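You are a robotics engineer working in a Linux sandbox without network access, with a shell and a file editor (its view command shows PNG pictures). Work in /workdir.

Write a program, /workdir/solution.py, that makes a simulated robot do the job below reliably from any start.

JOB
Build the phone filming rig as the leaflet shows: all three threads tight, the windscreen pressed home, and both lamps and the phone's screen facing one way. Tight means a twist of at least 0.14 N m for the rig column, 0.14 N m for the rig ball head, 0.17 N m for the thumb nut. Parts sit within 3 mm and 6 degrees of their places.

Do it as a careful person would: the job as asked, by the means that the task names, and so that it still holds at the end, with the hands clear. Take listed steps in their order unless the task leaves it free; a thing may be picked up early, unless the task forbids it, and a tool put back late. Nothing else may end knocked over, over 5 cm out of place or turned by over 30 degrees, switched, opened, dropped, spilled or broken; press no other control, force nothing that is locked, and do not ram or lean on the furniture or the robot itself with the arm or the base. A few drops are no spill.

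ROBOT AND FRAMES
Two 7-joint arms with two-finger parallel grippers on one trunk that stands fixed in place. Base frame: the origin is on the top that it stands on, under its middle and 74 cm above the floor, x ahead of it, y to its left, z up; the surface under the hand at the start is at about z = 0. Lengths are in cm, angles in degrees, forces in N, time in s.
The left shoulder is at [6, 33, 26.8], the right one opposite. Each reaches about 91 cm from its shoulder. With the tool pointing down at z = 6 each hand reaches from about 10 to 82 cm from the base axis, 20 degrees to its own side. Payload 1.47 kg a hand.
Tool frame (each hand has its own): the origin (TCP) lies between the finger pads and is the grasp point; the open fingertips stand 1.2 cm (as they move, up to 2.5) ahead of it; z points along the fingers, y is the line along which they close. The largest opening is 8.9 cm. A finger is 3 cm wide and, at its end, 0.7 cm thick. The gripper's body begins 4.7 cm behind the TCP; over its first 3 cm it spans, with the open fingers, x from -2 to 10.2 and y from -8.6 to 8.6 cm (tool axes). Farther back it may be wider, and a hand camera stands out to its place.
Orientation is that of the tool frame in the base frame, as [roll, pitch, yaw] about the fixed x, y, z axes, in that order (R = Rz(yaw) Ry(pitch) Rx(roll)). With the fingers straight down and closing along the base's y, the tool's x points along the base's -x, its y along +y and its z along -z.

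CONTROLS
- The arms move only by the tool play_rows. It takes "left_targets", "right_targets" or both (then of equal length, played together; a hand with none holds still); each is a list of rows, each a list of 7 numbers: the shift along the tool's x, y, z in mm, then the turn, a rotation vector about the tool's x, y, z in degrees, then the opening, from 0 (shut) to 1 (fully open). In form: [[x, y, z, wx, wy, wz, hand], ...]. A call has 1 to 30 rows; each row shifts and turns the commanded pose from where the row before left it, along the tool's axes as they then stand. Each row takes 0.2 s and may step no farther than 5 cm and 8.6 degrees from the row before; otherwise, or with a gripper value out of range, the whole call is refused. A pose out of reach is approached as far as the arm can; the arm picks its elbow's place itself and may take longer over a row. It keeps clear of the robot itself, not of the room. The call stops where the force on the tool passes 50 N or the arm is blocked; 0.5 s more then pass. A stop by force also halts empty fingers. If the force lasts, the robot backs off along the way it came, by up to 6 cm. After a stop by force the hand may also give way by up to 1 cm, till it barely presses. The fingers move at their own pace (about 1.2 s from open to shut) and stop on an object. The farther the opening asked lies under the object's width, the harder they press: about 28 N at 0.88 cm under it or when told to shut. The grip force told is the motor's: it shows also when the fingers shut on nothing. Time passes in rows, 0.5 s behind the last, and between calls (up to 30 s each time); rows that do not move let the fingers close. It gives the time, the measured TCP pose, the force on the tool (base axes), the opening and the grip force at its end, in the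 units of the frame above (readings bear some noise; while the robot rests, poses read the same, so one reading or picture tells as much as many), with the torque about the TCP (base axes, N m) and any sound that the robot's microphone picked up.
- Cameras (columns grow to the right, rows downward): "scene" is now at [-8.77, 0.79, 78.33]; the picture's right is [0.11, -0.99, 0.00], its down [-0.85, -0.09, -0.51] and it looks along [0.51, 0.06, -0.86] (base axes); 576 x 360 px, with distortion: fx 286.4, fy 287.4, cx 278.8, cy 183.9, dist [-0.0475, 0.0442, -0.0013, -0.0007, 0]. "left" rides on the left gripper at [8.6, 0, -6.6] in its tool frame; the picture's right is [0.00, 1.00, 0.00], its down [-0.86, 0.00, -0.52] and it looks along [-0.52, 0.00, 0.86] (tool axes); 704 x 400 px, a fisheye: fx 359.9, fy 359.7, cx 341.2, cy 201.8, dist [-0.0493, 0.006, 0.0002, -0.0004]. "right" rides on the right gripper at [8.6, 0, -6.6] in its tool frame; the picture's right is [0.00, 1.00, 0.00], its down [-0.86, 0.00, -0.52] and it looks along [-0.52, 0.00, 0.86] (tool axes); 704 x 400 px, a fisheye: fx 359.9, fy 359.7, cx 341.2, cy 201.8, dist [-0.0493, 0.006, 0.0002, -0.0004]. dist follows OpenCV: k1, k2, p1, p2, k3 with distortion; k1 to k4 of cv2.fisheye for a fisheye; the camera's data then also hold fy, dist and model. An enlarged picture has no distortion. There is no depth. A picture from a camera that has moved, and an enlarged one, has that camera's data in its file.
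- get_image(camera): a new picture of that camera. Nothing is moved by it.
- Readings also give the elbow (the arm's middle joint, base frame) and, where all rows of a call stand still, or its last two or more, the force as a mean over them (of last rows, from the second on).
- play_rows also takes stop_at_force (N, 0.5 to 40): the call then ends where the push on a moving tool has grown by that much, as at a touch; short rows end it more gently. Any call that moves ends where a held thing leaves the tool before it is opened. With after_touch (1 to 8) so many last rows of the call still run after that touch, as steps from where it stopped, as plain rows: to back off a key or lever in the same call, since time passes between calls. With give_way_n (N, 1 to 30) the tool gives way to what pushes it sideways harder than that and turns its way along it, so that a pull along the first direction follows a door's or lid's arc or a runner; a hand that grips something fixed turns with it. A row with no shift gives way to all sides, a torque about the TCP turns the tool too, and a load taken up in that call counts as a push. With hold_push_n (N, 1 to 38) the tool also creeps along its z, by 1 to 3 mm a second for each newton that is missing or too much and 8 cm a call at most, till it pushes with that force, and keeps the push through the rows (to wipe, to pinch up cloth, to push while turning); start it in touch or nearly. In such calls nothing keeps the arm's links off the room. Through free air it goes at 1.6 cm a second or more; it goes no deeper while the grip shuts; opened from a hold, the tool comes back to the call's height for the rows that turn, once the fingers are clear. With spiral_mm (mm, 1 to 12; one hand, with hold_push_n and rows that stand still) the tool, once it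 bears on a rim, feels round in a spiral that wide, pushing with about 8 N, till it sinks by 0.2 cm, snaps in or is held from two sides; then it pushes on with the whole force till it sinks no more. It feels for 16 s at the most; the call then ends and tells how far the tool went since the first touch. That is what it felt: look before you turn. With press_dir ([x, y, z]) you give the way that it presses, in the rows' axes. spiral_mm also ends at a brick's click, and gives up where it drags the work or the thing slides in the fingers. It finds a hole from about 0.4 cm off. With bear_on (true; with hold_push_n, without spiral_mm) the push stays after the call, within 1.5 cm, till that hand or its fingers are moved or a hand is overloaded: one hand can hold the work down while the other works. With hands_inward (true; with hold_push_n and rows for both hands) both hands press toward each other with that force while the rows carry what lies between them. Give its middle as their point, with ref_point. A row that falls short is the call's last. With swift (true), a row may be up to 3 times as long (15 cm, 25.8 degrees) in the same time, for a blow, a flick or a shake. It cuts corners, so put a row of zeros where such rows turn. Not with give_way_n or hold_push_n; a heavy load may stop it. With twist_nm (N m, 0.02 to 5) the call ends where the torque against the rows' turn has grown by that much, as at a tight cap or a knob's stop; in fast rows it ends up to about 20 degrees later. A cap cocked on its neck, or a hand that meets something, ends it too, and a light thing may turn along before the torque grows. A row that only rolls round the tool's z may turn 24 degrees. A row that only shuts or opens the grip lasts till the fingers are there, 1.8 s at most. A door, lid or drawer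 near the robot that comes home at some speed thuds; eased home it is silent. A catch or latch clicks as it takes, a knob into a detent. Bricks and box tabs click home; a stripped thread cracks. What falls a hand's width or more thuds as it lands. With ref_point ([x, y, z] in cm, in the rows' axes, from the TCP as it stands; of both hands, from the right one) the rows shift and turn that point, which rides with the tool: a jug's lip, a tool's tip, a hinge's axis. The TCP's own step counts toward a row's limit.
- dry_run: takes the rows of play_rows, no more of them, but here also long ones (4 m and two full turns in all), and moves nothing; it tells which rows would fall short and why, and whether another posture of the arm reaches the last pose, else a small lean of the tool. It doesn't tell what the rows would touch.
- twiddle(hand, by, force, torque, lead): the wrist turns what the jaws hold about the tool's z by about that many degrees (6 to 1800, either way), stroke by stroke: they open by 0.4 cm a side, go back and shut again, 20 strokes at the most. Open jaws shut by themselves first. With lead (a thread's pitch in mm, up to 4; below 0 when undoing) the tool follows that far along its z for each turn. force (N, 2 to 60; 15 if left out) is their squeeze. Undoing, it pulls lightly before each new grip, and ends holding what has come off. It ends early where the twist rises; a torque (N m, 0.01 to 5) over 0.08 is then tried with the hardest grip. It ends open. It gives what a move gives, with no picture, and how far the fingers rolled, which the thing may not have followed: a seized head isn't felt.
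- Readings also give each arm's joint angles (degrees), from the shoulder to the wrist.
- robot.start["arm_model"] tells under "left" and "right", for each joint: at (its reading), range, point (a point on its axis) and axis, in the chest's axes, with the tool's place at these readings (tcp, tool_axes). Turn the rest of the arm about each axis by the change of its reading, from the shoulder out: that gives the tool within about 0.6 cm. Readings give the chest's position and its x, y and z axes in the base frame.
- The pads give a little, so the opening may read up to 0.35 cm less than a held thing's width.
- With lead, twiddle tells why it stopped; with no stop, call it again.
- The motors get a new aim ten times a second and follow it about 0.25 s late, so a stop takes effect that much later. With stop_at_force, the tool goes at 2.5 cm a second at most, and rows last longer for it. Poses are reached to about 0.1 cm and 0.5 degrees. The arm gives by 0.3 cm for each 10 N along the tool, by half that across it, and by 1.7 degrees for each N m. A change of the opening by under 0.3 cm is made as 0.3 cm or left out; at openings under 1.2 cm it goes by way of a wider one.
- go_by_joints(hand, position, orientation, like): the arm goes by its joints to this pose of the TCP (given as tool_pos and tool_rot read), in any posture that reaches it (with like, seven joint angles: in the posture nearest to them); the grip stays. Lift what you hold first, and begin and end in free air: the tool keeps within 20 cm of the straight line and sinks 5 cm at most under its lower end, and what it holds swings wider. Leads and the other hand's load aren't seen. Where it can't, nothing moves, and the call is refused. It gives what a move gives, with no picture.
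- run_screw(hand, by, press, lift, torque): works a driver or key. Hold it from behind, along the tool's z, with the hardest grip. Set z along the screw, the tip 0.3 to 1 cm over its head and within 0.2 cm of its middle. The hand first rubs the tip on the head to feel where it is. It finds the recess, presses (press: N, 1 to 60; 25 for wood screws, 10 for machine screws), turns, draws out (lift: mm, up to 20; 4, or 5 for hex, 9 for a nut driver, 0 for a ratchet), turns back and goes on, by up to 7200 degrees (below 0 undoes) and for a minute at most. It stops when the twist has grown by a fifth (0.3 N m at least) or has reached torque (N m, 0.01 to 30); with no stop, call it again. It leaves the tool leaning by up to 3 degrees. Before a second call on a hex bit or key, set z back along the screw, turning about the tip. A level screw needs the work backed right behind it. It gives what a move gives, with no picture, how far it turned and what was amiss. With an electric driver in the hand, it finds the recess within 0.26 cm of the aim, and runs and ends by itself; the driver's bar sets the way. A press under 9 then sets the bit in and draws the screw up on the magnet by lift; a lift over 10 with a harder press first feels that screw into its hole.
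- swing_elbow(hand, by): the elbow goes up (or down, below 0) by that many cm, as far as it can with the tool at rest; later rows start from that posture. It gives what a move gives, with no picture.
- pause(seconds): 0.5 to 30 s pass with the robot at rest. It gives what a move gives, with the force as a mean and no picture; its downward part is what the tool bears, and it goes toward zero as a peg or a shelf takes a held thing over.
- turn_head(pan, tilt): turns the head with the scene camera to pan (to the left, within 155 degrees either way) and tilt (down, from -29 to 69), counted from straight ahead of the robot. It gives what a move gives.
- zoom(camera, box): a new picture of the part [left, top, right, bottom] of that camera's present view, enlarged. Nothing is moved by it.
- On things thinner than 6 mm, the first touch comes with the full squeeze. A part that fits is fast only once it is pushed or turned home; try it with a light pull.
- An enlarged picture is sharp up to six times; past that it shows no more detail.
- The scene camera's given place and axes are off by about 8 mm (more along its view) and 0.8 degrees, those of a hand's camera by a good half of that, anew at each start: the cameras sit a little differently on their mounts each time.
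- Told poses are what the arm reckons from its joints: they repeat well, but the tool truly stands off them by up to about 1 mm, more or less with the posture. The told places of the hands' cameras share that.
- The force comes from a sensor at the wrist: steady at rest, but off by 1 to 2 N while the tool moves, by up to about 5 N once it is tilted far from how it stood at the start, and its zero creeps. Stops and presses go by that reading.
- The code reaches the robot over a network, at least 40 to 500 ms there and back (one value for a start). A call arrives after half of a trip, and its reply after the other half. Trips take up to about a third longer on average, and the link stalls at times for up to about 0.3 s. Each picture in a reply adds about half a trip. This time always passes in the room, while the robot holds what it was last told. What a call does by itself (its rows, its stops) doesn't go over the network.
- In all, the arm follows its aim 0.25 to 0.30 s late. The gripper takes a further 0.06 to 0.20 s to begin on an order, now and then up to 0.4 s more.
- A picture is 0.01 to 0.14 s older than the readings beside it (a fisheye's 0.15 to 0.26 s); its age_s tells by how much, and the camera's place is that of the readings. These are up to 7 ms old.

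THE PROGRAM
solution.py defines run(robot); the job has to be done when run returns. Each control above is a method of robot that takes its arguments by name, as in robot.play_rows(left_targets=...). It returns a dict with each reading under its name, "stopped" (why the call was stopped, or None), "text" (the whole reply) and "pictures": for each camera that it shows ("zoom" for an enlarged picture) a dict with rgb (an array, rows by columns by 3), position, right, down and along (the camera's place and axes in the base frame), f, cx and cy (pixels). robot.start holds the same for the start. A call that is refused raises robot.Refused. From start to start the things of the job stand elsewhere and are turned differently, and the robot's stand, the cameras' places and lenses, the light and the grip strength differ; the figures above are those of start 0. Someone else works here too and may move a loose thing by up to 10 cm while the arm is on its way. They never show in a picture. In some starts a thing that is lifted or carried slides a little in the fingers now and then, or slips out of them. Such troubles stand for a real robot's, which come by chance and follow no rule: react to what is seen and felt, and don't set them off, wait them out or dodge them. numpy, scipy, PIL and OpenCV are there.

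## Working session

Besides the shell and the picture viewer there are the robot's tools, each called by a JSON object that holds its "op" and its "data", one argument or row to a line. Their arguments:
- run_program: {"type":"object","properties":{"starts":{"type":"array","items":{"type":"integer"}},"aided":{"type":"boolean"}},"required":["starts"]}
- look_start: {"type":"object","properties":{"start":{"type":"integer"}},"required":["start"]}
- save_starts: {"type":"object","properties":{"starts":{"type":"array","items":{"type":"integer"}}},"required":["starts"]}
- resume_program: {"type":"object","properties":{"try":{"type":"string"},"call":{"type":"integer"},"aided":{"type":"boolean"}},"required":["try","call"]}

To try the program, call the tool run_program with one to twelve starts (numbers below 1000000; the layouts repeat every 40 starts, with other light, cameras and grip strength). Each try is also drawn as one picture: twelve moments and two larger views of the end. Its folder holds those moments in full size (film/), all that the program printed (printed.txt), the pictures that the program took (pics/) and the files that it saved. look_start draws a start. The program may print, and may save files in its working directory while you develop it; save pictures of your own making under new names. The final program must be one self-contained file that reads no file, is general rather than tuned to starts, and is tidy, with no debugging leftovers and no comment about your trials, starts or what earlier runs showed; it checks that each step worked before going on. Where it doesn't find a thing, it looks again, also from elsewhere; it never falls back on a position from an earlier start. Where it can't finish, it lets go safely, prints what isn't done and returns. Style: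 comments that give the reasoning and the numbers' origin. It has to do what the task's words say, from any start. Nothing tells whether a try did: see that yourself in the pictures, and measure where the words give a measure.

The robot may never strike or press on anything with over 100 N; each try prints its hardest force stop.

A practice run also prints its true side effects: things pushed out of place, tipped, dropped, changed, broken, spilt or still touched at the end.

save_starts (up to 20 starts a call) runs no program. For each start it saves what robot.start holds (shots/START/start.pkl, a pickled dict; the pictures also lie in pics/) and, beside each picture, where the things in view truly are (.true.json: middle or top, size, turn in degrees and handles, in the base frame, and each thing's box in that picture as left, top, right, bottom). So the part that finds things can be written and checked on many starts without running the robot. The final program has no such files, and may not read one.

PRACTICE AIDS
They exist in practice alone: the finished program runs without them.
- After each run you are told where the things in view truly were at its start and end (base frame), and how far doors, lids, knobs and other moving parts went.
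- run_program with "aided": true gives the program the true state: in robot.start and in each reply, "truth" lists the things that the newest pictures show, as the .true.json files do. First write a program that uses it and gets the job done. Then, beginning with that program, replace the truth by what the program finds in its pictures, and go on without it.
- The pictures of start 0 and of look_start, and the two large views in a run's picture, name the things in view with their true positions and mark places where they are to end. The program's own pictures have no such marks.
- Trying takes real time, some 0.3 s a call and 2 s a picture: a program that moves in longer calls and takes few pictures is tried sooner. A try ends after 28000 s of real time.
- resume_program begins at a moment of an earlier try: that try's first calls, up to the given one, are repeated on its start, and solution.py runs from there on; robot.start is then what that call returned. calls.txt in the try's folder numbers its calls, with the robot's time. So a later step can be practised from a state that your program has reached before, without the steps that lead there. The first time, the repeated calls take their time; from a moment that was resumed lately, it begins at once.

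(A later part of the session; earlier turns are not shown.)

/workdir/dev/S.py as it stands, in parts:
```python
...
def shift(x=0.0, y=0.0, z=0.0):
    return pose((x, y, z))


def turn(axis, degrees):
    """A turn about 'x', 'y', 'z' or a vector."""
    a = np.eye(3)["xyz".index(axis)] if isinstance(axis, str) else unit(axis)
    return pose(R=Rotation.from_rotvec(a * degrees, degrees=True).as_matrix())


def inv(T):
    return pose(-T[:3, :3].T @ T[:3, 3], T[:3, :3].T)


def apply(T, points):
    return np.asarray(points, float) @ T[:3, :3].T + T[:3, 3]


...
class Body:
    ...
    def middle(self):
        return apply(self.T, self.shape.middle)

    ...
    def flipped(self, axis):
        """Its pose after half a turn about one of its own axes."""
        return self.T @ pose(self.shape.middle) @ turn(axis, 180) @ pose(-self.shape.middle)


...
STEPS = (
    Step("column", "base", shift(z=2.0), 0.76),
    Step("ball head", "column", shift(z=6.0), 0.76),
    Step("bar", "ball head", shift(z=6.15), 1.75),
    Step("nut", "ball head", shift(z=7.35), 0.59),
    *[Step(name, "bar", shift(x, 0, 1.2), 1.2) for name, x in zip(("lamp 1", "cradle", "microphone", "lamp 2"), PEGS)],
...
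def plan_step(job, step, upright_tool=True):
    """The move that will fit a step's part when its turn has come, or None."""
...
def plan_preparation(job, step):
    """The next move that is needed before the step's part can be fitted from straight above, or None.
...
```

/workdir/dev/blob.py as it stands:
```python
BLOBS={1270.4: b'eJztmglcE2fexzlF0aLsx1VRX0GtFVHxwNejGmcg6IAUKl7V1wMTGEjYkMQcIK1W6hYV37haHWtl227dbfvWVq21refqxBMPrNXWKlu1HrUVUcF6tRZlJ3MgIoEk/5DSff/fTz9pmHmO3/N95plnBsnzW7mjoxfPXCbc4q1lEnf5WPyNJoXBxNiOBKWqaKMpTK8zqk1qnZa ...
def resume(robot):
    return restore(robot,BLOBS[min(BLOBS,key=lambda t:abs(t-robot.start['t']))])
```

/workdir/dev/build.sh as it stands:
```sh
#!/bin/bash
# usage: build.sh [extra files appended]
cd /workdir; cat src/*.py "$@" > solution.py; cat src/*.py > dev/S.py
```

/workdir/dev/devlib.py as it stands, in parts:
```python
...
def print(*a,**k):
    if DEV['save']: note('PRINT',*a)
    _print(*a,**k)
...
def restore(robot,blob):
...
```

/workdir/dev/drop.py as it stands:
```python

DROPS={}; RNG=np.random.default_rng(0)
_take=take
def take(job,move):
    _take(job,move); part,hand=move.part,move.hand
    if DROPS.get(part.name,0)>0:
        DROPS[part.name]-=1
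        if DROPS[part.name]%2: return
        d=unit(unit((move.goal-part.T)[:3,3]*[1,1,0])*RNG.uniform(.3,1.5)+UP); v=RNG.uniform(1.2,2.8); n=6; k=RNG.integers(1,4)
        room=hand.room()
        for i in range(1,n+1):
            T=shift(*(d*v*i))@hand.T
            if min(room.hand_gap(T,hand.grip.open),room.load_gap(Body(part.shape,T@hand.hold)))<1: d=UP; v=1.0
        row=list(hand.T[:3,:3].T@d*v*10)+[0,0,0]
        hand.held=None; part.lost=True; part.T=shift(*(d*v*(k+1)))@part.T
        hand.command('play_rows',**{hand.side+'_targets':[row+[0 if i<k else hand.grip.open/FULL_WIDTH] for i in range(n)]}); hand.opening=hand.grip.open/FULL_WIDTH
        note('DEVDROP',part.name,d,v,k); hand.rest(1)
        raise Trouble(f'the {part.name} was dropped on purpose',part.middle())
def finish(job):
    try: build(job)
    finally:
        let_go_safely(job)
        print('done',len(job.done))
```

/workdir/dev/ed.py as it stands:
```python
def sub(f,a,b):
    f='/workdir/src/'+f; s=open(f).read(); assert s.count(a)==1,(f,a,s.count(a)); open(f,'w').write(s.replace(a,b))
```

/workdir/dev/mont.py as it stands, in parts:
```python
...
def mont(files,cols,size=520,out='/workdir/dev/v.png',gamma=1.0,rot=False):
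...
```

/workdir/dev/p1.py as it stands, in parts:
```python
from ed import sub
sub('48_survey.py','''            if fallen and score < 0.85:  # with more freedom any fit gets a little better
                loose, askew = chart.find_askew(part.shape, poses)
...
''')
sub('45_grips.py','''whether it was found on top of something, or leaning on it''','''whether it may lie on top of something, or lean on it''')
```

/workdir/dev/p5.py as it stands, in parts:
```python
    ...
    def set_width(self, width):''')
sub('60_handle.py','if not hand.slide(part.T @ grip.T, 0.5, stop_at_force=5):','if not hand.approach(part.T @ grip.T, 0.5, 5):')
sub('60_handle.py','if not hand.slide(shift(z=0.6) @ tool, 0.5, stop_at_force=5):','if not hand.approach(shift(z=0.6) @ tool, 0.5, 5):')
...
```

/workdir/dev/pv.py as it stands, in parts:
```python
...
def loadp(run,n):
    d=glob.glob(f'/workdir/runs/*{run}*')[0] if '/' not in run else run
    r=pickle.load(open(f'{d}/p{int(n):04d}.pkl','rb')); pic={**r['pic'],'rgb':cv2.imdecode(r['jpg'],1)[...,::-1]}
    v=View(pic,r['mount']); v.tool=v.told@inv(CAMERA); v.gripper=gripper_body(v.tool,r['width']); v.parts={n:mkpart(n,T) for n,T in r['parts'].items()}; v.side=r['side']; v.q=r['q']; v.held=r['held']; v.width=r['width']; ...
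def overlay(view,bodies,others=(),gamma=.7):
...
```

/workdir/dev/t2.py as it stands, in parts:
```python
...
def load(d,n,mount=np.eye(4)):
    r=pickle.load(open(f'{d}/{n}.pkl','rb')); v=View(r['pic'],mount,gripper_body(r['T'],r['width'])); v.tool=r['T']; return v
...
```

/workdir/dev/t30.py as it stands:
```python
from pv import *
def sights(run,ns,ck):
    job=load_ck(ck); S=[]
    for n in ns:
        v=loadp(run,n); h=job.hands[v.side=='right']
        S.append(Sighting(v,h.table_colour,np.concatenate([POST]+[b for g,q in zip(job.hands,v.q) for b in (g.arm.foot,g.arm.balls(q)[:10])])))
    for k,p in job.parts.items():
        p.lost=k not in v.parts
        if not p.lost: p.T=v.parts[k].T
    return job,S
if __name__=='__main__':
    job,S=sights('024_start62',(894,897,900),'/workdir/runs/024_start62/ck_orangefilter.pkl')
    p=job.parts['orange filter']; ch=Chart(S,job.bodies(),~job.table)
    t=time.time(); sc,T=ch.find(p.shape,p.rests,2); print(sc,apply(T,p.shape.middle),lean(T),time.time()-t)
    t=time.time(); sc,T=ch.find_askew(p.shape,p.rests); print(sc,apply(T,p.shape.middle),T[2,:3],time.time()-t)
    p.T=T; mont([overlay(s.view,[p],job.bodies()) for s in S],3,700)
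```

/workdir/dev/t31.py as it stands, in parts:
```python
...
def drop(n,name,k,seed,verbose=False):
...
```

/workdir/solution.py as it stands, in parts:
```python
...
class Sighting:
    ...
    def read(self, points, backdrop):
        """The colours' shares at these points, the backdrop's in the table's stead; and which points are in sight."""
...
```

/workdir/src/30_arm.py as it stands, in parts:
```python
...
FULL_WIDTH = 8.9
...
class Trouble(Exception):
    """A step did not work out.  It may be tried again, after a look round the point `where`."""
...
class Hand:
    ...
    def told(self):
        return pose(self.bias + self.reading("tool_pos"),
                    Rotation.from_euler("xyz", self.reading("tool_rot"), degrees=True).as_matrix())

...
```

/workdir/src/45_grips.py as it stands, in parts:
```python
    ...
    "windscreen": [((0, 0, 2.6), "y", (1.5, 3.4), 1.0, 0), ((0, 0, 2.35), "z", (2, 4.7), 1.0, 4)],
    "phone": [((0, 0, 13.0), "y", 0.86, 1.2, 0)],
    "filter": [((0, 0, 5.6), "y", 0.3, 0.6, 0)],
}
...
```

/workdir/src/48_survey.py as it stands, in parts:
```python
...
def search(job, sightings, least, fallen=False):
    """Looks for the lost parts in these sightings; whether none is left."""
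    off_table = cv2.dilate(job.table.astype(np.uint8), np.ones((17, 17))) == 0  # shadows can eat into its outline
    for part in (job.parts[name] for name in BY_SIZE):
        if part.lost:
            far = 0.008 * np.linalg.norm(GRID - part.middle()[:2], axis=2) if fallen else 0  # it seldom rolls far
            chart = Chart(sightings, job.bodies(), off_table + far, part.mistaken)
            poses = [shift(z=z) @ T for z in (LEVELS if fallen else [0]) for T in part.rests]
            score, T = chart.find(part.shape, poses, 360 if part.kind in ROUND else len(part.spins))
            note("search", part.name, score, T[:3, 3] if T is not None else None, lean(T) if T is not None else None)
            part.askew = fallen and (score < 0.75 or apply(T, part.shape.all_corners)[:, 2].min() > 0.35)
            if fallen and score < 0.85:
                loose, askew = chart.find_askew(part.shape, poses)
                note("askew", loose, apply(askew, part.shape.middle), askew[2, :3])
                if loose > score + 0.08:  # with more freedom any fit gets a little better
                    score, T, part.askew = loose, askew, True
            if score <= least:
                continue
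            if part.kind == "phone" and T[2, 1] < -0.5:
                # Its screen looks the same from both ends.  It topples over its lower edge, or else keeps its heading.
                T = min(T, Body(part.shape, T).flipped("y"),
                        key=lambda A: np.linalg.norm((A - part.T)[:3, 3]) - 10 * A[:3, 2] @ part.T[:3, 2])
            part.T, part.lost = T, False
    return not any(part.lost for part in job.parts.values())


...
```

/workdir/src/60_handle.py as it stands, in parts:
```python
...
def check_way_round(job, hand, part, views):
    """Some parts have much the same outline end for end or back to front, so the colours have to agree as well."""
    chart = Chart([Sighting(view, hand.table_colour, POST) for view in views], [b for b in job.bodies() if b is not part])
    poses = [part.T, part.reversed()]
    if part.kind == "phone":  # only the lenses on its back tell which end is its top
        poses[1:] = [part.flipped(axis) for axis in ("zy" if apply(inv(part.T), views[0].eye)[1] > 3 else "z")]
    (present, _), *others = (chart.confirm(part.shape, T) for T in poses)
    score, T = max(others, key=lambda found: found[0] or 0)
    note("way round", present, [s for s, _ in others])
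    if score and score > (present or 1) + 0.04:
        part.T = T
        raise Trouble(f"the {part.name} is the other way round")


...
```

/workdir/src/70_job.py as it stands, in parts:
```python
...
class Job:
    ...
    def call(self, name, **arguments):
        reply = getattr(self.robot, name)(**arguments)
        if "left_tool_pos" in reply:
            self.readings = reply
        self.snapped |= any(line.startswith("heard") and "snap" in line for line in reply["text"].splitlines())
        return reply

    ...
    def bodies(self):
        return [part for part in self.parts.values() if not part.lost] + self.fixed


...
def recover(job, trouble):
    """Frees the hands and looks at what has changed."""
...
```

```bash
cd /workdir/dev && python3 - <<'EOF'
from ed import sub
sub('45_grips.py','''    "phone": [((0, 0, 13.0), "y", 0.86, 1.2, 0)],
''','''    "phone": [((0, 0, 13.0), "y", 0.86, 1.2, 0), *[((x, 0, z), "y", 0.86, 1.0, 3) for x in (-2.4, 2.4) for z in (3, 7.4, 12)]],
''')
EOF
cat > t36.py <<'EOF'
from t30 import *
job,S=sights('028_start255',(1015,1018,1021),'/workdir/runs/028_start255/ck_phone.pkl')
p=job.parts['phone']; step=STEPS[10]
t=time.time(); m=plan_preparation(job,step); print(m and (m.cost,m.goal.round(1),m.hand.side,m.grip.T.round(1)),time.time()-t)
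m=plan_step(job,step,False); print(m and (m.cost,m.goal.round(1),m.hand.side,m.grip.T.round(1)),time.time()-t)
EOF
export OMP_NUM_THREADS=1 OPENBLAS_NUM_THREADS=1; python3 t36.py; cat ck.py e21.py
```

```text
None 1.432722568511963
(np.float64(6.818957912636574), array([[ -0.1,   1. ,  -0. ,  38.2],
       [ -1. ,  -0.1,  -0. , -18.3],
       [ -0. ,  -0. ,   1. ,  17.6],
       [  0. ,   0. ,   0. ,   1. ]]), 'right', array([[-0.4, -0. , -0.9,  3.7],
       [ 0. ,  1. ,  0. ,  0. ],
       [ 0.9,  0. , -0.4, 12.6],
       [ 0. ,  0. ,  0. ,  1. ]])) 2.596557855606079
"""ck.py ck.pkl... -> dev/blob.py ; prints the call to resume at"""
import sys,base64,zlib,pickle,os
B={}
for f in sys.argv[1:]:
    b=open(f,'rb').read(); d=pickle.loads(b); t=d['readings']['t']; B[t]=base64.b64encode(zlib.compress(b))
    C=[l.split() for l in open(os.path.dirname(f)+'/calls.txt') if l[0].isdigit()]
    print(f,'call',[c[0] for c in C if abs(float(c[1])-t)<.06],'n',d['n'],t)
open('/workdir/dev/blob.py','w').write('BLOBS=%r\n'%B+'''def resume(robot):
    return restore(robot,BLOBS[min(BLOBS,key=lambda t:abs(t-robot.start['t']))])
''')

def run(robot):
    global RNG
    RNG=np.random.default_rng(1); DROPS.update({'white filter':1,'phone':1,'orange filter':1})
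    finish(resume(robot))
```

```bash
cd /workdir/dev && cat > ck2.py <<'EOF'
"""ck2.py run:ck:n:lost ... -> dev/blob.py ; resume just after call n, with a part lost"""
import sys,base64,zlib,pickle,os,glob
B={}
for a in sys.argv[1:]:
    run,ck,n,lost=a.split(':'); D='/workdir/runs/'+run; d=pickle.load(open(f'{D}/ck_{ck}.pkl','rb')); n=int(n)
    p=pickle.load(open([f for f in sorted(glob.glob(D+'/p[0-9]*.pkl')) if int(f[-8:-4])<=n][-1],'rb'))
    for k,(T,on,l) in d['parts'].items(): d['parts'][k]=(p['parts'].get(k,T),on,k not in p['parts'] or k==lost)
    t=float([l for l in open(D+'/log.txt') if l.startswith(f'[{n} ')][0].split()[1][:-1]); d['n']=n
    C=[l.split() for l in open(D+'/calls.txt') if l[0].isdigit()]; print(a,t,[c for c in C if abs(float(c[1])-t)<=.6])
    B[t]=base64.b64encode(zlib.compress(pickle.dumps(d)))
open('/workdir/dev/blob.py','w').write('BLOBS=%r\n'%B+'''def resume(robot):
    job=restore(robot,BLOBS[min(BLOBS,key=lambda t:abs(t-robot.start['t']))]); job.call('pause',seconds=.5)
    for h in job.hands: h.T=h.told(); h.opening=h.width/FULL_WIDTH
    return job
''')
EOF
cat > e23.py <<'EOF'

def run(robot):
    job=resume(robot)
    for p in job.parts.values():
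        if p.lost: recover(job,Trouble('dropped',p.middle()))
    finish(job)
EOF
python3 ck2.py 028_start255:phone:1001:phone 028_start257:whitefilter:990:"white filter" 028_start271:bar:465:windscreen && cd .. && dev/build.sh dev/devlib.py dev/blob.py dev/drop.py dev/e23.py
```

```text
028_start255:phone:1001:phone 2012.0 [['1001', '2011.7', 's', 'pause']]
028_start257:whitefilter:990:white filter 2140.0 [['990', '2139.8', 's', 'pause']]
028_start271:bar:465:windscreen 978.0 [['465', '977.7', 's', 'pause']]
```

{"op": "resume_program", "data": {
  "try": "028_start271",
  "call": 465
}}

```text
start 271: the program ran to its end; ended at 2193 s after 653 calls; force stops 0; side effects: none; picture: runs/029_start271/film.png
truly, at the start (base frame, cm): cross bar middle [25.9, 42.0, 1.2], turned -6.0 degrees; video lamp middle [40.6, -8.2, 3.4], turned 143.0 degrees; white lamp filter middle [37.0, -29.0, 4.8], turned -90.0 degrees; video lamp middle [49.1, -3.4, 3.4], turned -90.0 degrees; orange lamp filter middle [41.0, -29.0, 4.8], turned -90.0 degrees; phone cradle middle [49.8, -12.8, 3.5], turned 6.0 degrees; teal phone middle [45.5, -29.0, 8.0], turned -90.0 degrees; rig microphone middle [44.5, 21.1, 3.8], turned 156.0 degrees; rig column middle [22.2, 2.3, 1.2], turned -74.0 degrees; rig ball head middle [27.5, 21.8, 1.9], turned 147.0 degrees; thumb nut middle [10.2, 22.5, 1.1], turned -118.0 degrees; foam windscreen middle [27.8, -21.7, 1.7], turned 154.0 degrees; weighted rig base middle [37.5, 5.5, 1.4], turned -90.0 degrees; leaflet middle [67.7, 8.0, 13.3], turned -91.0 degrees
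truly, at the end (base frame, cm): cross bar middle [37.4, 5.6, 15.3], turned -102.0 degrees; video lamp middle [34.2, -8.5, 18.7], turned -103.0 degrees; white lamp filter middle [39.5, 20.0, 20.5], turned -103.0 degrees; video lamp middle [40.5, 19.8, 18.6], turned -103.0 degrees; orange lamp filter middle [33.2, -8.3, 20.5], turned -103.0 degrees; phone cradle middle [38.8, 11.9, 18.8], turned -102.0 degrees; teal phone middle [38.8, 11.9, 24.9], turned -102.0 degrees; rig microphone middle [36.0, -0.7, 19.1], turned 167.0 degrees; rig column middle [37.5, 5.5, 5.4], turned 140.0 degrees; rig ball head middle [37.8, 5.2, 12.0], turned -40.0 degrees; thumb nut middle [37.5, 5.5, 16.4], turned 116.0 degrees; foam windscreen middle [36.0, -0.7, 22.2], turned -170.0 degrees
done 12
```

{"op": "resume_program", "data": {
  "try": "028_start255",
  "call": 1001
}}

```text
start 255: the program ran to its end; ended at 2165 s after 93 calls; force stops 0; side effects: none; picture: runs/030_start255/film.png
truly, at the start (base frame, cm): cross bar middle [40.6, -8.1, 1.2], turned 170.0 degrees; video lamp middle [55.3, -52.7, 3.4], turned -179.0 degrees; white lamp filter middle [37.0, -59.0, 4.8], turned -90.0 degrees; video lamp middle [10.0, -56.9, 3.4], turned 5.0 degrees; orange lamp filter middle [41.0, -59.0, 4.8], turned -90.0 degrees; phone cradle middle [46.5, -46.7, 3.5], turned -98.0 degrees; teal phone middle [45.5, -59.0, 8.0], turned -90.0 degrees; rig microphone middle [36.3, -48.6, 3.8], turned 61.0 degrees; rig column middle [53.8, -23.1, 1.2], turned -37.0 degrees; rig ball head middle [12.3, -4.0, 1.9], turned -24.0 degrees; thumb nut middle [48.1, 8.5, 1.1], turned 84.0 degrees; foam windscreen middle [25.4, -19.4, 1.7], turned -14.0 degrees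; weighted rig base middle [37.5, -24.5, 1.4], turned -90.0 degrees; leaflet middle [70.0, -22.9, 13.3], turned -92.0 degrees
truly, at the end (base frame, cm): cross bar middle [37.5, -24.5, 15.3], turned 84.0 degrees; video lamp middle [38.9, -10.1, 18.6], turned -96.0 degrees; white lamp filter middle [37.8, -10.0, 20.5], turned 84.0 degrees; video lamp middle [35.8, -38.9, 18.7], turned -97.0 degrees; orange lamp filter middle [34.8, -38.8, 20.5], turned -97.0 degrees; phone cradle middle [38.2, -18.2, 18.8], turned -97.0 degrees; teal phone middle [38.2, -18.2, 24.9], turned 83.0 degrees; rig microphone middle [36.9, -30.9, 19.1], turned 84.0 degrees; rig column middle [37.5, -24.5, 5.4], turned 153.0 degrees; rig ball head middle [37.6, -24.9, 12.0], turned -77.0 degrees; thumb nut middle [37.5, -24.5, 16.4], turned 16.0 degrees; foam windscreen middle [36.9, -30.9, 22.2], turned -63.0 degrees
done 12
```

{"op": "resume_program", "data": {
  "try": "028_start257",
  "call": 990
}}

```text
start 257: the program ran to its end; ended at 2377 s after 128 calls; force stops 0; side effects: none; picture: runs/031_start257/film.png
truly, at the start (base frame, cm): cross bar middle [19.9, 10.6, 1.2], turned 134.0 degrees; video lamp middle [42.6, -31.1, 3.4], turned -97.0 degrees; white lamp filter middle [37.0, -49.0, 4.8], turned -90.0 degrees; video lamp middle [25.5, -62.9, 3.4], turned 18.0 degrees; orange lamp filter middle [41.0, -49.0, 4.8], turned -90.0 degrees; phone cradle middle [26.8, -27.9, 3.5], turned 177.0 degrees; teal phone middle [45.5, -49.0, 8.0], turned -90.0 degrees; rig microphone middle [50.4, -26.1, 3.8], turned 30.0 degrees; rig column middle [49.8, -17.1, 1.2], turned 46.0 degrees; rig ball head middle [48.1, 1.2, 1.9], turned 5.0 degrees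; thumb nut middle [49.4, 15.2, 1.1], turned 143.0 degrees; foam windscreen middle [14.7, -39.6, 1.7], turned 45.0 degrees; weighted rig base middle [37.5, -14.5, 1.4], turned -90.0 degrees; leaflet middle [66.4, -19.7, 13.3], turned -92.0 degrees
truly, at the end (base frame, cm): cross bar middle [37.4, -14.5, 15.3], turned 77.0 degrees; video lamp middle [40.5, -0.3, 18.6], turned -101.0 degrees; white lamp filter middle [39.4, -0.1, 20.5], turned 78.0 degrees; video lamp middle [34.0, -28.6, 18.7], turned -102.0 degrees; orange lamp filter middle [33.0, -28.4, 20.5], turned -102.0 degrees; phone cradle middle [38.8, -8.3, 18.8], turned -103.0 degrees; teal phone middle [38.9, -8.3, 24.9], turned -103.0 degrees; rig microphone middle [36.0, -20.7, 19.1], turned 77.0 degrees; rig column middle [37.5, -14.5, 5.4], turned 46.0 degrees; rig ball head middle [37.9, -14.4, 12.0], turned 8.0 degrees; thumb nut middle [37.5, -14.5, 16.4], turned -130.0 degrees; foam windscreen middle [36.0, -20.7, 22.2], turned -27.0 degrees
done 12
```

```bash
cd /workdir; head -30 runs/030_start255/log.txt | cut -c1-200; ls runs/030_start255/p*.pkl | head -20
```

```text
[1012 2026] review rig None
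[1012 2026] search phone 0.97 [ 45.25 -31.92 3.67] 89.99
[1012 2026] checkpoint phone
[1012 2026] FIT phone right 1.80 0.86 [[ -32. 21. -0. 125. 34. 60. -145.] [ 48. 8. -0. 102. -32. 115. -37.]]
[1016 2034] measure phone 1 q0.99 n191 [-0.07 0.05 -0.08 -0.09 -0.29 -0.59] 0.99
[1020 2040] measure phone 2 q0.99 n365 [ 0. -0.01 0. -0.06 0.01 0.04] 1.00
[1024 2047] width 0.83 27.60 [0.3 0. 0. ]
[1026 2048] hold phone q1.00 n101 [-0.04 -0.01 -0.05 -0.11 0.25 0.26] None 0.83
[1035 2061] measure cradle 2 q0.99 n98 [ 0.05 0.04 0. 0.01 -0.01 -0.77] 1.00
[1038 2064] hold phone q0.97 n102 [0.06 0.01 0.08 0.02 0.13 0. ] -0.06 0.83
[1048 2091] stop -0.15 [-0.1 0. 2.2]
[1048 2091] down phone -0.15
[1052 2096] measure phone 1 q0.95 n121 [ 0.02 0.1 -0.02 0.01 -0.21 0.36] 0.95
[1052 2096] checkpoint orange filter
[1052 2096] FIT orange filter right 1.83 0.30 [[-37. 6. 0. 135. -0. 39. 53.] [-11. -36. -0. 146. -0. 71. 85.]]
[1058 2106] measure orange filter 1 q0.92 n126 [-0.14 0.05 0.03 -0.16 -0.12 -0.16] 0.92
[1062 2113] measure orange filter 2 q0.95 n266 [ 0.02 0.01 0.05 -0.06 0.15 0. ] 0.97
[1066 2118] width 0.29 25.00 [0.2 0.3 0. ]
[1068 2120] hold orange filter q1.00 n62 [ 0.08 0.02 0.15 0.39 0.07 -0.07] None 0.32
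[1077 2132] measure lamp 2 2 q0.75 n515 [ 0. -0.07 0. -0.13 0.22 -0.35] 0.63
[1081 2136] hold orange filter q1.00 n71 [-0.08 -0. -0.1 0.05 -0.42 0.12] 0.07 0.32
[1089 2158] stop -0.00 [-0.1 0.2 1.1]
[1089 2158] down orange filter -0.00
[1093 2162] measure orange filter 1 q1.00 n92 [-0.06 0.02 0.04 -0.15 -0.18 -0.1 ] 1.00
[1094 2165] PRINT done 12
runs/030_start255/p1006.pkl
runs/030_start255/p1009.pkl
runs/030_start255/p1012.pkl
runs/030_start255/p1016.pkl
runs/030_start255/p1020.pkl
runs/030_start255/p1026.pkl
runs/030_start255/p1032.pkl
runs/030_start255/p1035.pkl
runs/030_start255/p1038.pkl
runs/030_start255/p1052.pkl
runs/030_start255/p1058.pkl
runs/030_start255/p1062.pkl
runs/030_start255/p1068.pkl
runs/030_start255/p1073.pkl
runs/030_start255/p1077.pkl
runs/030_start255/p1081.pkl
runs/030_start255/p1093.pkl
```

View /workdir/runs/030_start255/film.png

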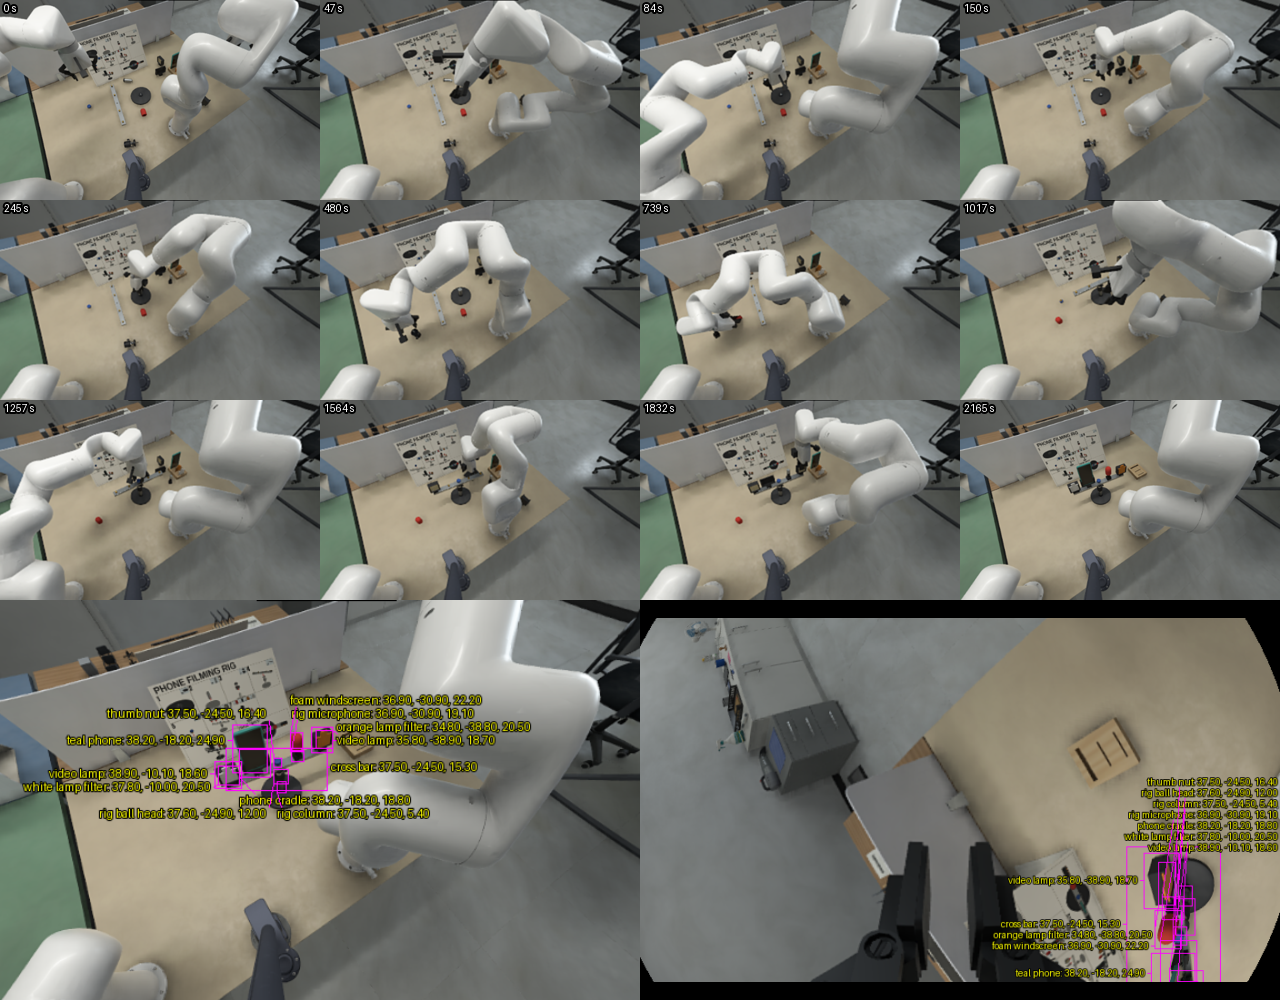

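```bash
cd /workdir/dev && python3 - <<'EOF'
from ed import sub
sub('48_survey.py','''            if part.kind == "phone" and T[2, 1] < -0.5:
''','''            if part.kind == "phone" and T[2, 1] < 0.5:
''')
sub('60_handle.py','''        poses[1:] = [part.flipped(axis) for axis in ("zy" if apply(inv(part.T), views[0].eye)[1] > 3 else "z")]
''','''        back_shows = any(apply(inv(part.T), view.eye)[1] > 3 for view in views)
        poses[1:] = [part.flipped(axis) for axis in ("zy" if back_shows else "z")]
''')
EOF
cat > t36.py <<'EOF'
from t30 import *
job,S=sights('030_start255',(1006,1009,1012),'/workdir/runs/028_start255/ck_phone.pkl')
p=job.parts['phone']; p.T=shift(44.5,-52,8)@turn('z',-90)
print(search(job,S,.6,True),p.T.round(2))
V=[loadp('030_start255',n) for n in (1016,1020)]
for T in (V[1].parts['phone'].T,V[1].parts['phone'].flipped('y')):
    p.T=T; print([apply(inv(T),v.eye).round() for v in V])
    try: check_way_round(job,job.hands[1],p,V)
    except Trouble as e: print(e)
mont([overlay(v,[p],job.bodies()) for v in V],2,500)
EOF
export OMP_NUM_THREADS=1 OPENBLAS_NUM_THREADS=1; python3 t36.py; nohup python3 fake.py $(seq 0 2 39) > /tmp/f0.txt 2>&1 &
cd /workdir/dev; export OMP_NUM_THREADS=1 OPENBLAS_NUM_THREADS=1; nohup python3 fake.py $(seq 1 2 39) > /tmp/f1.txt 2>&1 &
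```

```text
[982 0] search phone 0.90 [ 45.3 -31.9 3.66] 90.02
True [[  0.01   1.     0.01  45.1 ]
 [ -0.    -0.01   1.   -46.69]
 [  1.    -0.01   0.     3.65]
 [  0.     0.     0.     1.  ]]
[array([-13.,   9.,  26.]), array([-17.,  -0.,  14.])]
[982 0] way round 0.88 [np.float64(0.6528114030741541), np.float64(0.9589768721154962)]
the phone is the other way round
[array([ 13.,   9., -11.]), array([17., -0.,  1.])]
[982 0] way round 0.96 [np.float64(0.6548825755836446), np.float64(0.8800875044083961)]
```

View /workdir/dev/v.png

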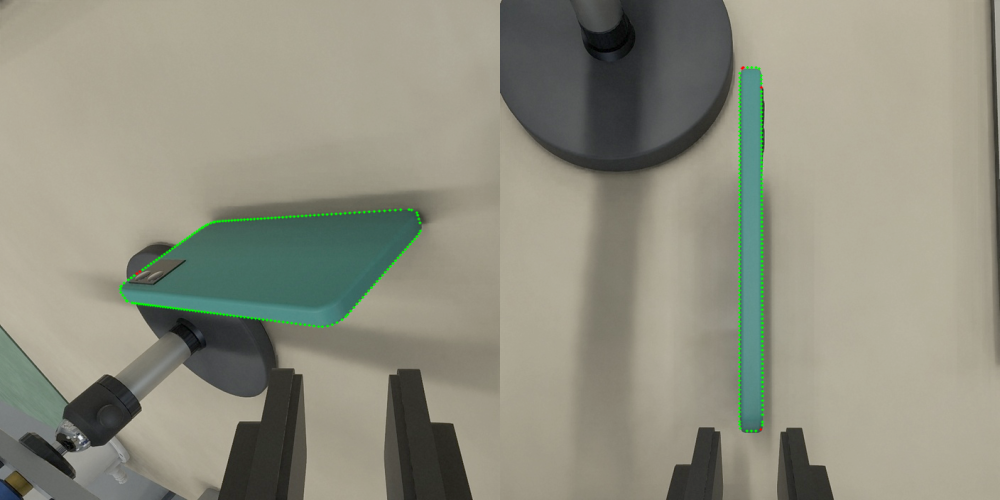

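```bash
cd /workdir; cat src/00_head.py src/40_calib.py dev/build.sh; sleep 540; cat /tmp/f0.txt /tmp/f1.txt | cut -c1-12 | tr '\n' ';'
```

```text
"""Builds the phone filming rig of the leaflet.

Every part has a small solid model.  The hand cameras are calibrated on the rig's base, the parts are
found by matching the models' outlines, and each part is measured again just before it is gripped,
in the fingers above its place, and once it has been let go.  Lengths are in cm, angles in degrees.
"""
import collections
import contextlib
import functools
import itertools
import math

import cv2
import numpy as np
from scipy.optimize import least_squares
from scipy.spatial import ConvexHull
from scipy.spatial.transform import Rotation

UP = np.array([0.0, 0.0, 1.0])


# ---------------------------------------------------------------- poses, as 4 x 4 matrices

def pose(p=(0, 0, 0), R=None):
    T = np.eye(4)
    T[:3, 3] = p
    if R is not None:
        T[:3, :3] = R
    return T


def shift(x=0.0, y=0.0, z=0.0):
    return pose((x, y, z))


def turn(axis, degrees):
    """A turn about 'x', 'y', 'z' or a vector."""
    a = np.eye(3)["xyz".index(axis)] if isinstance(axis, str) else unit(axis)
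    return pose(R=Rotation.from_rotvec(a * degrees, degrees=True).as_matrix())


def inv(T):
    return pose(-T[:3, :3].T @ T[:3, 3], T[:3, :3].T)


def apply(T, points):
    return np.asarray(points, float) @ T[:3, :3].T + T[:3, 3]


def unit(v):
    v = np.asarray(v, float)
    return v / np.maximum(np.linalg.norm(v, axis=-1, keepdims=True), 1e-12)


def twist_pose(v):
    """The pose for a shift and a rotation vector (radians)."""
    return pose(v[:3], Rotation.from_rotvec(v[3:]).as_matrix())


def pose_twist(T):
    return np.concatenate([T[:3, 3], Rotation.from_matrix(T[:3, :3]).as_rotvec()])


def apart(A, B):
    """Distance and angle between two poses."""
    v = pose_twist(inv(A) @ B)
    return np.linalg.norm(v[:3]), math.degrees(np.linalg.norm(v[3:]))


def lean(T):
    """Angle between a pose's z axis and the vertical."""
    return math.degrees(math.acos(np.clip(T[2, 2], -1, 1)))


def heading(v):
    return math.degrees(math.atan2(v[1], v[0]))


def wrap(degrees, period=360.0):
    return (degrees + period / 2) % period - period / 2


def upright(T):
    """The pose turned the shortest way, about its origin, till its z axis is vertical."""
    axis = np.cross(T[:3, 2], UP)
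    if np.linalg.norm(axis) < 1e-9:
        axis = T[:3, 0]
    return pose(T[:3, 3], turn(axis, lean(T))[:3, :3] @ T[:3, :3])


# Fingers down and closing along y, with the hand's camera on the +x side.
DOWN = turn("x", 180)


def calibrate(hand, base, others):
    """Finds how the hand's camera sits on its mount, and with it the base's place.

    The base's disc is seen from two heights and three sides.  Only the true mount puts it at one
    and the same place, flat on the table, in all of these pictures.
    """
    middle = np.array([0, 0, 1.0])
    outward, seen = heading(base.T[:3, 3] - hand.arm.shoulder), []
    for x, y, z, yaw in ((0, 0, 24, -120), (0, 0, 24, 0), (0, 0, 24, 120), (0, 0, 13, 120), (0, 0, 13, 0),
                         (0, 0, 13, -120), (-6, 6, 17, 0), (0, -6, 17, 0)):
        try:
            hand.travel(shift(*base.T[:2, 3], z) @ turn("z", outward) @ shift(x, y) @ turn("z", yaw) @ DOWN)
        except Trouble:
            continue
        view = hand.look(apply(base.T, base.shape.all_corners), 1.5)
        fit = Fit([view], base, others, base.T, [0.9, 0.9, 0.7, 1, 1, 0.001])
        if fit.quality > 0.6:
            T = inv(view.told) @ fit.T
            seen.append((view.told, apply(T, middle), T[:3, 2]))
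    if len(seen) < 4:
        raise Trouble("the base can't be seen well enough")

    def misfit(x):
        # Each term over its spread: 0.3 mm and 0.3 degrees for a picture, 4 to 8 mm and 0.45 degrees for the mount.
        cameras = [(told @ twist_pose(x[:6]), point, normal) for told, point, normal in seen]
        return np.concatenate([(apply(T, point) - middle - [*x[6:], 0]) / 0.03 for T, point, _ in cameras]
                              + [(T[:3, :3] @ normal)[:2] / 0.005 for T, _, normal in cameras]
                              + [x[:3] / [0.4, 0.4, 0.8], x[3:6] / 0.008])

    x = least_squares(misfit, [0] * 6 + list(base.T[:2, 3]), loss="soft_l1", f_scale=2).x
    hand.mount, base.T = twist_pose(x[:6]), shift(*x[6:])
    note("calibrated", hand.side, len(seen), x[:3], np.degrees(x[3:6]), x[6:], abs(misfit(x)).max())
#!/bin/bash
# usage: build.sh [extra files appended]
cd /workdir; cat src/*.py "$@" > solution.py; cat src/*.py > dev/S.py
0 OK 38s yaw;2 OK 95s yaw;4 OK 62s yaw;6 OK 58s yaw;8 OK 52s yaw;10 OK 72s ya;12 OK 86s ya;14 OK 49s ya;1 OK 63s yaw;3 OK 60s yaw;5 OK 68s yaw;7 OK 77s yaw;9 OK 46s yaw;11 OK 96s ya;13 OK 42s ya;15 OK 54s ya;
```

```bash
cd /workdir; for i in $(seq 1 56); do pgrep -f fake.py >/dev/null || break; sleep 10; done; cat /tmp/f0.txt /tmp/f1.txt | cut -c1-10 | tr '\n' ';'; pgrep -f fake.py
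```

```text
0 OK 38s y;2 OK 95s y;4 OK 62s y;6 OK 58s y;8 OK 52s y;10 OK 72s ;12 OK 86s ;14 OK 49s ;16 OK 49s ;18 OK 44s ;20 OK 44s ;22 OK 73s ;24 OK 61s ;26 OK 52s ;28 OK 45s ;30 OK 47s ;32 OK 45s ;34 OK 28s ;36 OK 33s ;38 OK 44s ;1 OK 63s y;3 OK 60s y;5 OK 68s y;7 OK 77s y;9 OK 46s y;11 OK 96s ;13 OK 42s ;15 OK 54s ;17 OK 95s ;19 OK 50s ;21 OK 57s ;23 OK 44s ;25 OK 54s ;27 OK 43s ;29 OK 41s ;31 OK 76s ;33 OK 72s ;35 OK 40s ;37 OK 35s ;39 OK 42s ;
```

```bash
cd /workdir; dev/build.sh dev/devlib.py; python3 -c "import ast;ast.parse(open('solution.py').read())"; rm -rf dev/src_bak5; cp -r src dev/src_bak5
```

```text
(no output)
```

{"op": "run_program", "data": {
  "starts": [283,288,293,294,298,299,300,303,305,306,307,309]
}}

```text
start 283: the program ran to its end; ended at 1805 s after 866 calls; force stops 0; side effects: none; picture: runs/032_start283/film.png
truly, at the start (base frame, cm): cross bar middle [15.9, 15.3, 1.2], turned 96.0 degrees; video lamp middle [30.0, -21.5, 3.4], turned 175.0 degrees; white lamp filter middle [37.0, -39.0, 4.8], turned -90.0 degrees; video lamp middle [24.0, -6.1, 3.4], turned -62.0 degrees; orange lamp filter middle [41.0, -39.0, 4.8], turned -90.0 degrees; phone cradle middle [44.8, -23.4, 3.5], turned 58.0 degrees; teal phone middle [45.5, -39.0, 8.0], turned -90.0 degrees; rig microphone middle [22.4, -47.2, 3.8], turned -31.0 degrees; rig column middle [31.5, 25.5, 1.2], turned 56.0 degrees; rig ball head middle [47.4, 14.6, 1.9], turned -34.0 degrees; thumb nut middle [38.5, 8.6, 1.1], turned -7.0 degrees; foam windscreen middle [37.0, -29.3, 1.7], turned 64.0 degrees; weighted rig base middle [37.5, -4.5, 1.4], turned -90.0 degrees; leaflet middle [64.3, -4.3, 13.3], turned -90.0 degrees
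truly, at the end (base frame, cm): cross bar middle [37.4, -4.5, 15.3], turned 83.0 degrees; video lamp middle [35.6, -18.9, 18.7], turned -96.0 degrees; white lamp filter middle [37.9, 10.0, 20.5], turned -96.0 degrees; video lamp middle [39.0, 9.9, 18.6], turned -96.0 degrees; orange lamp filter middle [34.5, -18.7, 20.5], turned -96.0 degrees; phone cradle middle [38.2, 1.8, 18.8], turned -97.0 degrees; teal phone middle [38.2, 1.8, 24.9], turned -97.0 degrees; rig microphone middle [36.7, -10.9, 19.1], turned -8.0 degrees; rig column middle [37.5, -4.5, 5.4], turned -73.0 degrees; rig ball head middle [37.8, -4.1, 12.0], turned 45.0 degrees; thumb nut middle [37.5, -4.5, 16.4], turned -29.0 degrees; foam windscreen middle [36.7, -10.9, 22.2], turned 54.0 degrees
Fitting the bar: the windscreen isn't where it was.
The rig is built.

start 288: the simulator could not run this start; take another

start 293: the simulator could not run this start; take another

start 294: the program ran to its end; ended at 1802 s after 879 calls; force stops 0; side effects: none; picture: runs/032_start294/film.png
truly, at the start (base frame, cm): cross bar middle [27.0, 41.5, 1.2], turned -8.0 degrees; video lamp middle [42.5, -11.6, 3.4], turned -151.0 degrees; white lamp filter middle [37.0, -29.0, 4.8], turned -90.0 degrees; video lamp middle [26.3, -6.1, 3.4], turned 25.0 degrees; orange lamp filter middle [41.0, -29.0, 4.8], turned -90.0 degrees; phone cradle middle [29.1, -16.6, 3.5], turned -132.0 degrees; teal phone middle [45.5, -29.0, 8.0], turned -90.0 degrees; rig microphone middle [22.0, -19.0, 3.8], turned -169.0 degrees; rig column middle [17.3, -3.2, 1.2], turned 151.0 degrees; rig ball head middle [30.9, 18.5, 1.9], turned 58.0 degrees; thumb nut middle [42.4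, 24.5, 1.1], turned 157.0 degrees; foam windscreen middle [15.6, 5.1, 1.7], turned -123.0 degrees; weighted rig base middle [37.5, 5.5, 1.4], turned -90.0 degrees; leaflet middle [65.1, 11.0, 13.3], turned -102.0 degrees
truly, at the end (base frame, cm): cross bar middle [37.5, 5.4, 15.3], turned -108.0 degrees; video lamp middle [33.0, -8.4, 18.7], turned -108.0 degrees; white lamp filter middle [40.7, 19.6, 20.5], turned -107.0 degrees; video lamp middle [41.7, 19.3, 18.6], turned -107.0 degrees; orange lamp filter middle [32.0, -8.1, 20.5], turned -108.0 degrees; phone cradle middle [39.4, 11.5, 18.8], turned -108.0 degrees; teal phone middle [39.4, 11.5, 24.9], turned -108.0 degrees; rig microphone middle [35.6, -0.7, 19.1], turned 164.0 degrees; rig column middle [37.4, 5.5, 5.4], turned 51.0 degrees; rig ball head middle [37.9, 5.7, 12.0], turned 23.0 degrees; thumb nut middle [37.5, 5.5, 16.4], turned 89.0 degrees; foam windscreen middle [35.6, -0.7, 22.2], turned 155.0 degrees
The rig is built.

start 298: the program ran to its end; ended at 1620 s after 802 calls; force stops 0; side effects: none; picture: runs/032_start298/film.png
truly, at the start (base frame, cm): cross bar middle [28.3, 45.0, 1.2], turned 0.0 degrees; video lamp middle [46.0, -19.3, 3.4], turned 5.0 degrees; white lamp filter middle [37.0, -29.0, 4.8], turned -90.0 degrees; video lamp middle [35.1, -35.3, 3.4], turned 4.0 degrees; orange lamp filter middle [41.0, -29.0, 4.8], turned -90.0 degrees; phone cradle middle [15.6, -8.6, 3.5], turned -33.0 degrees; teal phone middle [45.5, -29.0, 8.0], turned -90.0 degrees; rig microphone middle [16.9, -38.6, 3.8], turned 69.0 degrees; rig column middle [34.6, 36.2, 1.2], turned 139.0 degrees; rig ball head middle [23.8, 6.4, 1.9], turned 135.0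 degrees; thumb nut middle [47.3, 6.0, 1.1], turned 2.0 degrees; foam windscreen middle [31.3, -14.1, 1.7], turned -60.0 degrees; weighted rig base middle [37.5, 5.5, 1.4], turned -90.0 degrees; leaflet middle [64.1, 16.2, 13.3], turned -98.0 degrees
truly, at the end (base frame, cm): cross bar middle [37.4, 5.6, 15.3], turned -106.0 degrees; video lamp middle [41.2, 19.6, 18.6], turned -106.0 degrees; white lamp filter middle [40.1, 19.8, 20.5], turned -106.0 degrees; video lamp middle [33.4, -8.3, 18.7], turned -105.0 degrees; orange lamp filter middle [32.3, -8.0, 20.5], turned -105.0 degrees; phone cradle middle [39.1, 11.8, 18.8], turned -106.0 degrees; teal phone middle [39.1, 11.8, 24.9], turned -106.0 degrees; rig microphone middle [35.7, -0.6, 19.1], turned 164.0 degrees; rig column middle [37.5, 5.5, 5.4], turned -44.0 degrees; rig ball head middle [37.8, 5.9, 12.0], turned 54.0 degrees; thumb nut middle [37.5, 5.5, 16.4], turned -8.0 degrees; foam windscreen middle [35.7, -0.6, 22.2], turned -165.0 degrees
The rig is built.

start 299: the program ran to its end; ended at 2079 s after 873 calls; force stops 0; side effects: none; picture: runs/032_start299/film.png
truly, at the start (base frame, cm): cross bar middle [38.1, 40.7, 1.2], turned 171.0 degrees; video lamp middle [62.8, -19.6, 3.4], turned 149.0 degrees; white lamp filter middle [37.0, -29.0, 4.8], turned -90.0 degrees; video lamp middle [27.9, -32.9, 3.4], turned -152.0 degrees; orange lamp filter middle [41.0, -29.0, 4.8], turned -90.0 degrees; phone cradle middle [17.7, 1.4, 3.5], turned -121.0 degrees; teal phone middle [45.5, -29.0, 8.0], turned -90.0 degrees; rig microphone middle [37.3, -16.0, 3.8], turned -8.0 degrees; rig column middle [49.6, -1.1, 1.2], turned 52.0 degrees; rig ball head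 middle [38.9, 27.8, 1.9], turned -171.0 degrees; thumb nut middle [48.3, 31.6, 1.1], turned 145.0 degrees; foam windscreen middle [31.9, -9.9, 1.7], turned -68.0 degrees; weighted rig base middle [37.5, 5.5, 1.4], turned -90.0 degrees; leaflet middle [66.4, 8.2, 13.3], turned -89.0 degrees
truly, at the end (base frame, cm): cross bar middle [37.5, 5.4, 15.3], turned 78.0 degrees; video lamp middle [40.4, 19.7, 18.6], turned -103.0 degrees; white lamp filter middle [39.4, 20.0, 20.5], turned -103.0 degrees; video lamp middle [34.3, -8.7, 18.7], turned -102.0 degrees; orange lamp filter middle [33.2, -8.5, 20.5], turned -102.0 degrees; phone cradle middle [38.8, 11.7, 18.8], turned -102.0 degrees; teal phone middle [38.9, 11.6, 24.9], turned -102.0 degrees; rig microphone middle [36.2, -0.8, 19.1], turned -12.0 degrees; rig column middle [37.5, 5.5, 5.4], turned 80.0 degrees; rig ball head middle [37.9, 5.5, 12.0], turned -2.0 degrees; thumb nut middle [37.5, 5.5, 16.4], turned 95.0 degrees; foam windscreen middle [36.2, -0.8, 22.2], turned -1.0 degrees
Fitting the ball head: the ball head isn't where it was.
The rig is built.

start 300: the simulator could not run this start; take another

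start 303: the program ran to its end; ended at 238 s after 126 calls; force stops 0; side effects: none; picture: runs/032_start303/film.png
truly, at the start (base frame, cm): cross bar middle [18.9, 10.8, 1.2], turned -60.0 degrees; video lamp middle [36.7, -28.5, 3.4], turned 97.0 degrees; white lamp filter middle [37.0, -49.0, 4.8], turned -90.0 degrees; video lamp middle [45.3, -37.2, 3.4], turned -97.0 degrees; orange lamp filter middle [41.0, -49.0, 4.8], turned -90.0 degrees; phone cradle middle [38.7, -63.2, 3.5], turned -83.0 degrees; teal phone middle [45.5, -49.0, 8.0], turned -90.0 degrees; rig microphone middle [40.2, -42.5, 3.8], turned 162.0 degrees; rig column middle [26.3, -26.3, 1.2], turned 109.0 degrees; rig ball head middle [55.4, 23.1, 1.9], turned 9.0 degrees; thumb nut middle [37.0, 12.6, 1.1], turned -89.0 degrees; foam windscreen middle [52.6, -60.9, 1.7], turned -66.0 degrees; leaflet middle [62.7, -10.1, 13.3], turned -98.0 degrees; weighted rig base middle [37.5, -14.5, 1.4], turned -90.0 degrees
truly, at the end (base frame, cm): cross bar middle [18.9, 10.8, 1.2], turned -60.0 degrees; video lamp middle [36.7, -28.5, 3.4], turned 97.0 degrees; white lamp filter middle [37.0, -49.0, 4.8], turned -90.0 degrees; video lamp middle [45.3, -37.2, 3.4], turned -97.0 degrees; orange lamp filter middle [41.0, -49.0, 4.8], turned -90.0 degrees; phone cradle middle [38.7, -63.2, 3.5], turned -83.0 degrees; teal phone middle [45.5, -49.0, 8.0], turned -90.0 degrees; rig microphone middle [40.2, -42.5, 3.8], turned 162.0 degrees; rig column middle [26.3, -26.3, 1.2], turned 109.0 degrees; rig ball head middle [55.4, 23.1, 1.9], turned 9.0 degrees; thumb nut middle [37.0, 12.6, 1.1], turned -89.0 degrees; foam windscreen middle [52.6, -60.9, 1.7], turned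 -66.0 degrees
Stopped: the leaflet, the base or the rack can't be found.
Not done: column, ball head, bar, nut, lamp 1, cradle, microphone, lamp 2, windscreen, white filter, phone, orange filter.

start 305: the simulator could not run this start; take another

start 306: the simulator could not run this start; take another

start 307: the simulator could not run this start; take another

start 309: the program ran to its end; ended at 1760 s after 947 calls; force stops 0; side effects: none; picture: runs/032_start309/film.png
truly, at the start (base frame, cm): cross bar middle [47.0, 38.4, 1.2], turned 87.0 degrees; video lamp middle [22.6, -28.7, 3.4], turned -164.0 degrees; white lamp filter middle [37.0, -29.0, 4.8], turned -90.0 degrees; video lamp middle [60.0, -34.7, 3.4], turned -125.0 degrees; orange lamp filter middle [41.0, -29.0, 4.8], turned -90.0 degrees; phone cradle middle [52.2, -6.7, 3.5], turned 108.0 degrees; teal phone middle [45.5, -29.0, 8.0], turned -90.0 degrees; rig microphone middle [23.3, -17.1, 3.8], turned -11.0 degrees; rig column middle [17.1, 20.3, 1.2], turned 112.0 degrees; rig ball head middle [19.5, 8.2, 1.9], turned -87.0 degrees; thumb nut middle [31.8, 38.0, 1.1], turned 152.0 degrees; foam windscreen middle [37.6, -6.2, 1.7], turned 113.0 degrees; weighted rig base middle [37.5, 5.5, 1.4], turned -90.0 degrees; leaflet middle [67.5, -6.8, 13.3], turned -92.0 degrees
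truly, at the end (base frame, cm): cross bar middle [37.5, 5.5, 15.3], turned 80.0 degrees; video lamp middle [39.9, 19.9, 18.6], turned -100.0 degrees; white lamp filter middle [38.8, 20.1, 20.5], turned -100.0 degrees; video lamp middle [34.8, -8.7, 18.7], turned -100.0 degrees; orange lamp filter middle [33.8, -8.5, 20.5], turned -100.0 degrees; phone cradle middle [38.6, 11.8, 18.8], turned -100.0 degrees; teal phone middle [38.6, 11.8, 24.9], turned -100.0 degrees; rig microphone middle [36.4, -0.8, 19.1], turned -10.0 degrees; rig column middle [37.4, 5.5, 5.4], turned 71.0 degrees; rig ball head middle [37.5, 6.0, 12.0], turned 78.0 degrees; thumb nut middle [37.4, 5.5, 16.4], turned 79.0 degrees; foam windscreen middle [36.4, -0.8, 22.2], turned -178.0 degrees
The rig is built.
```

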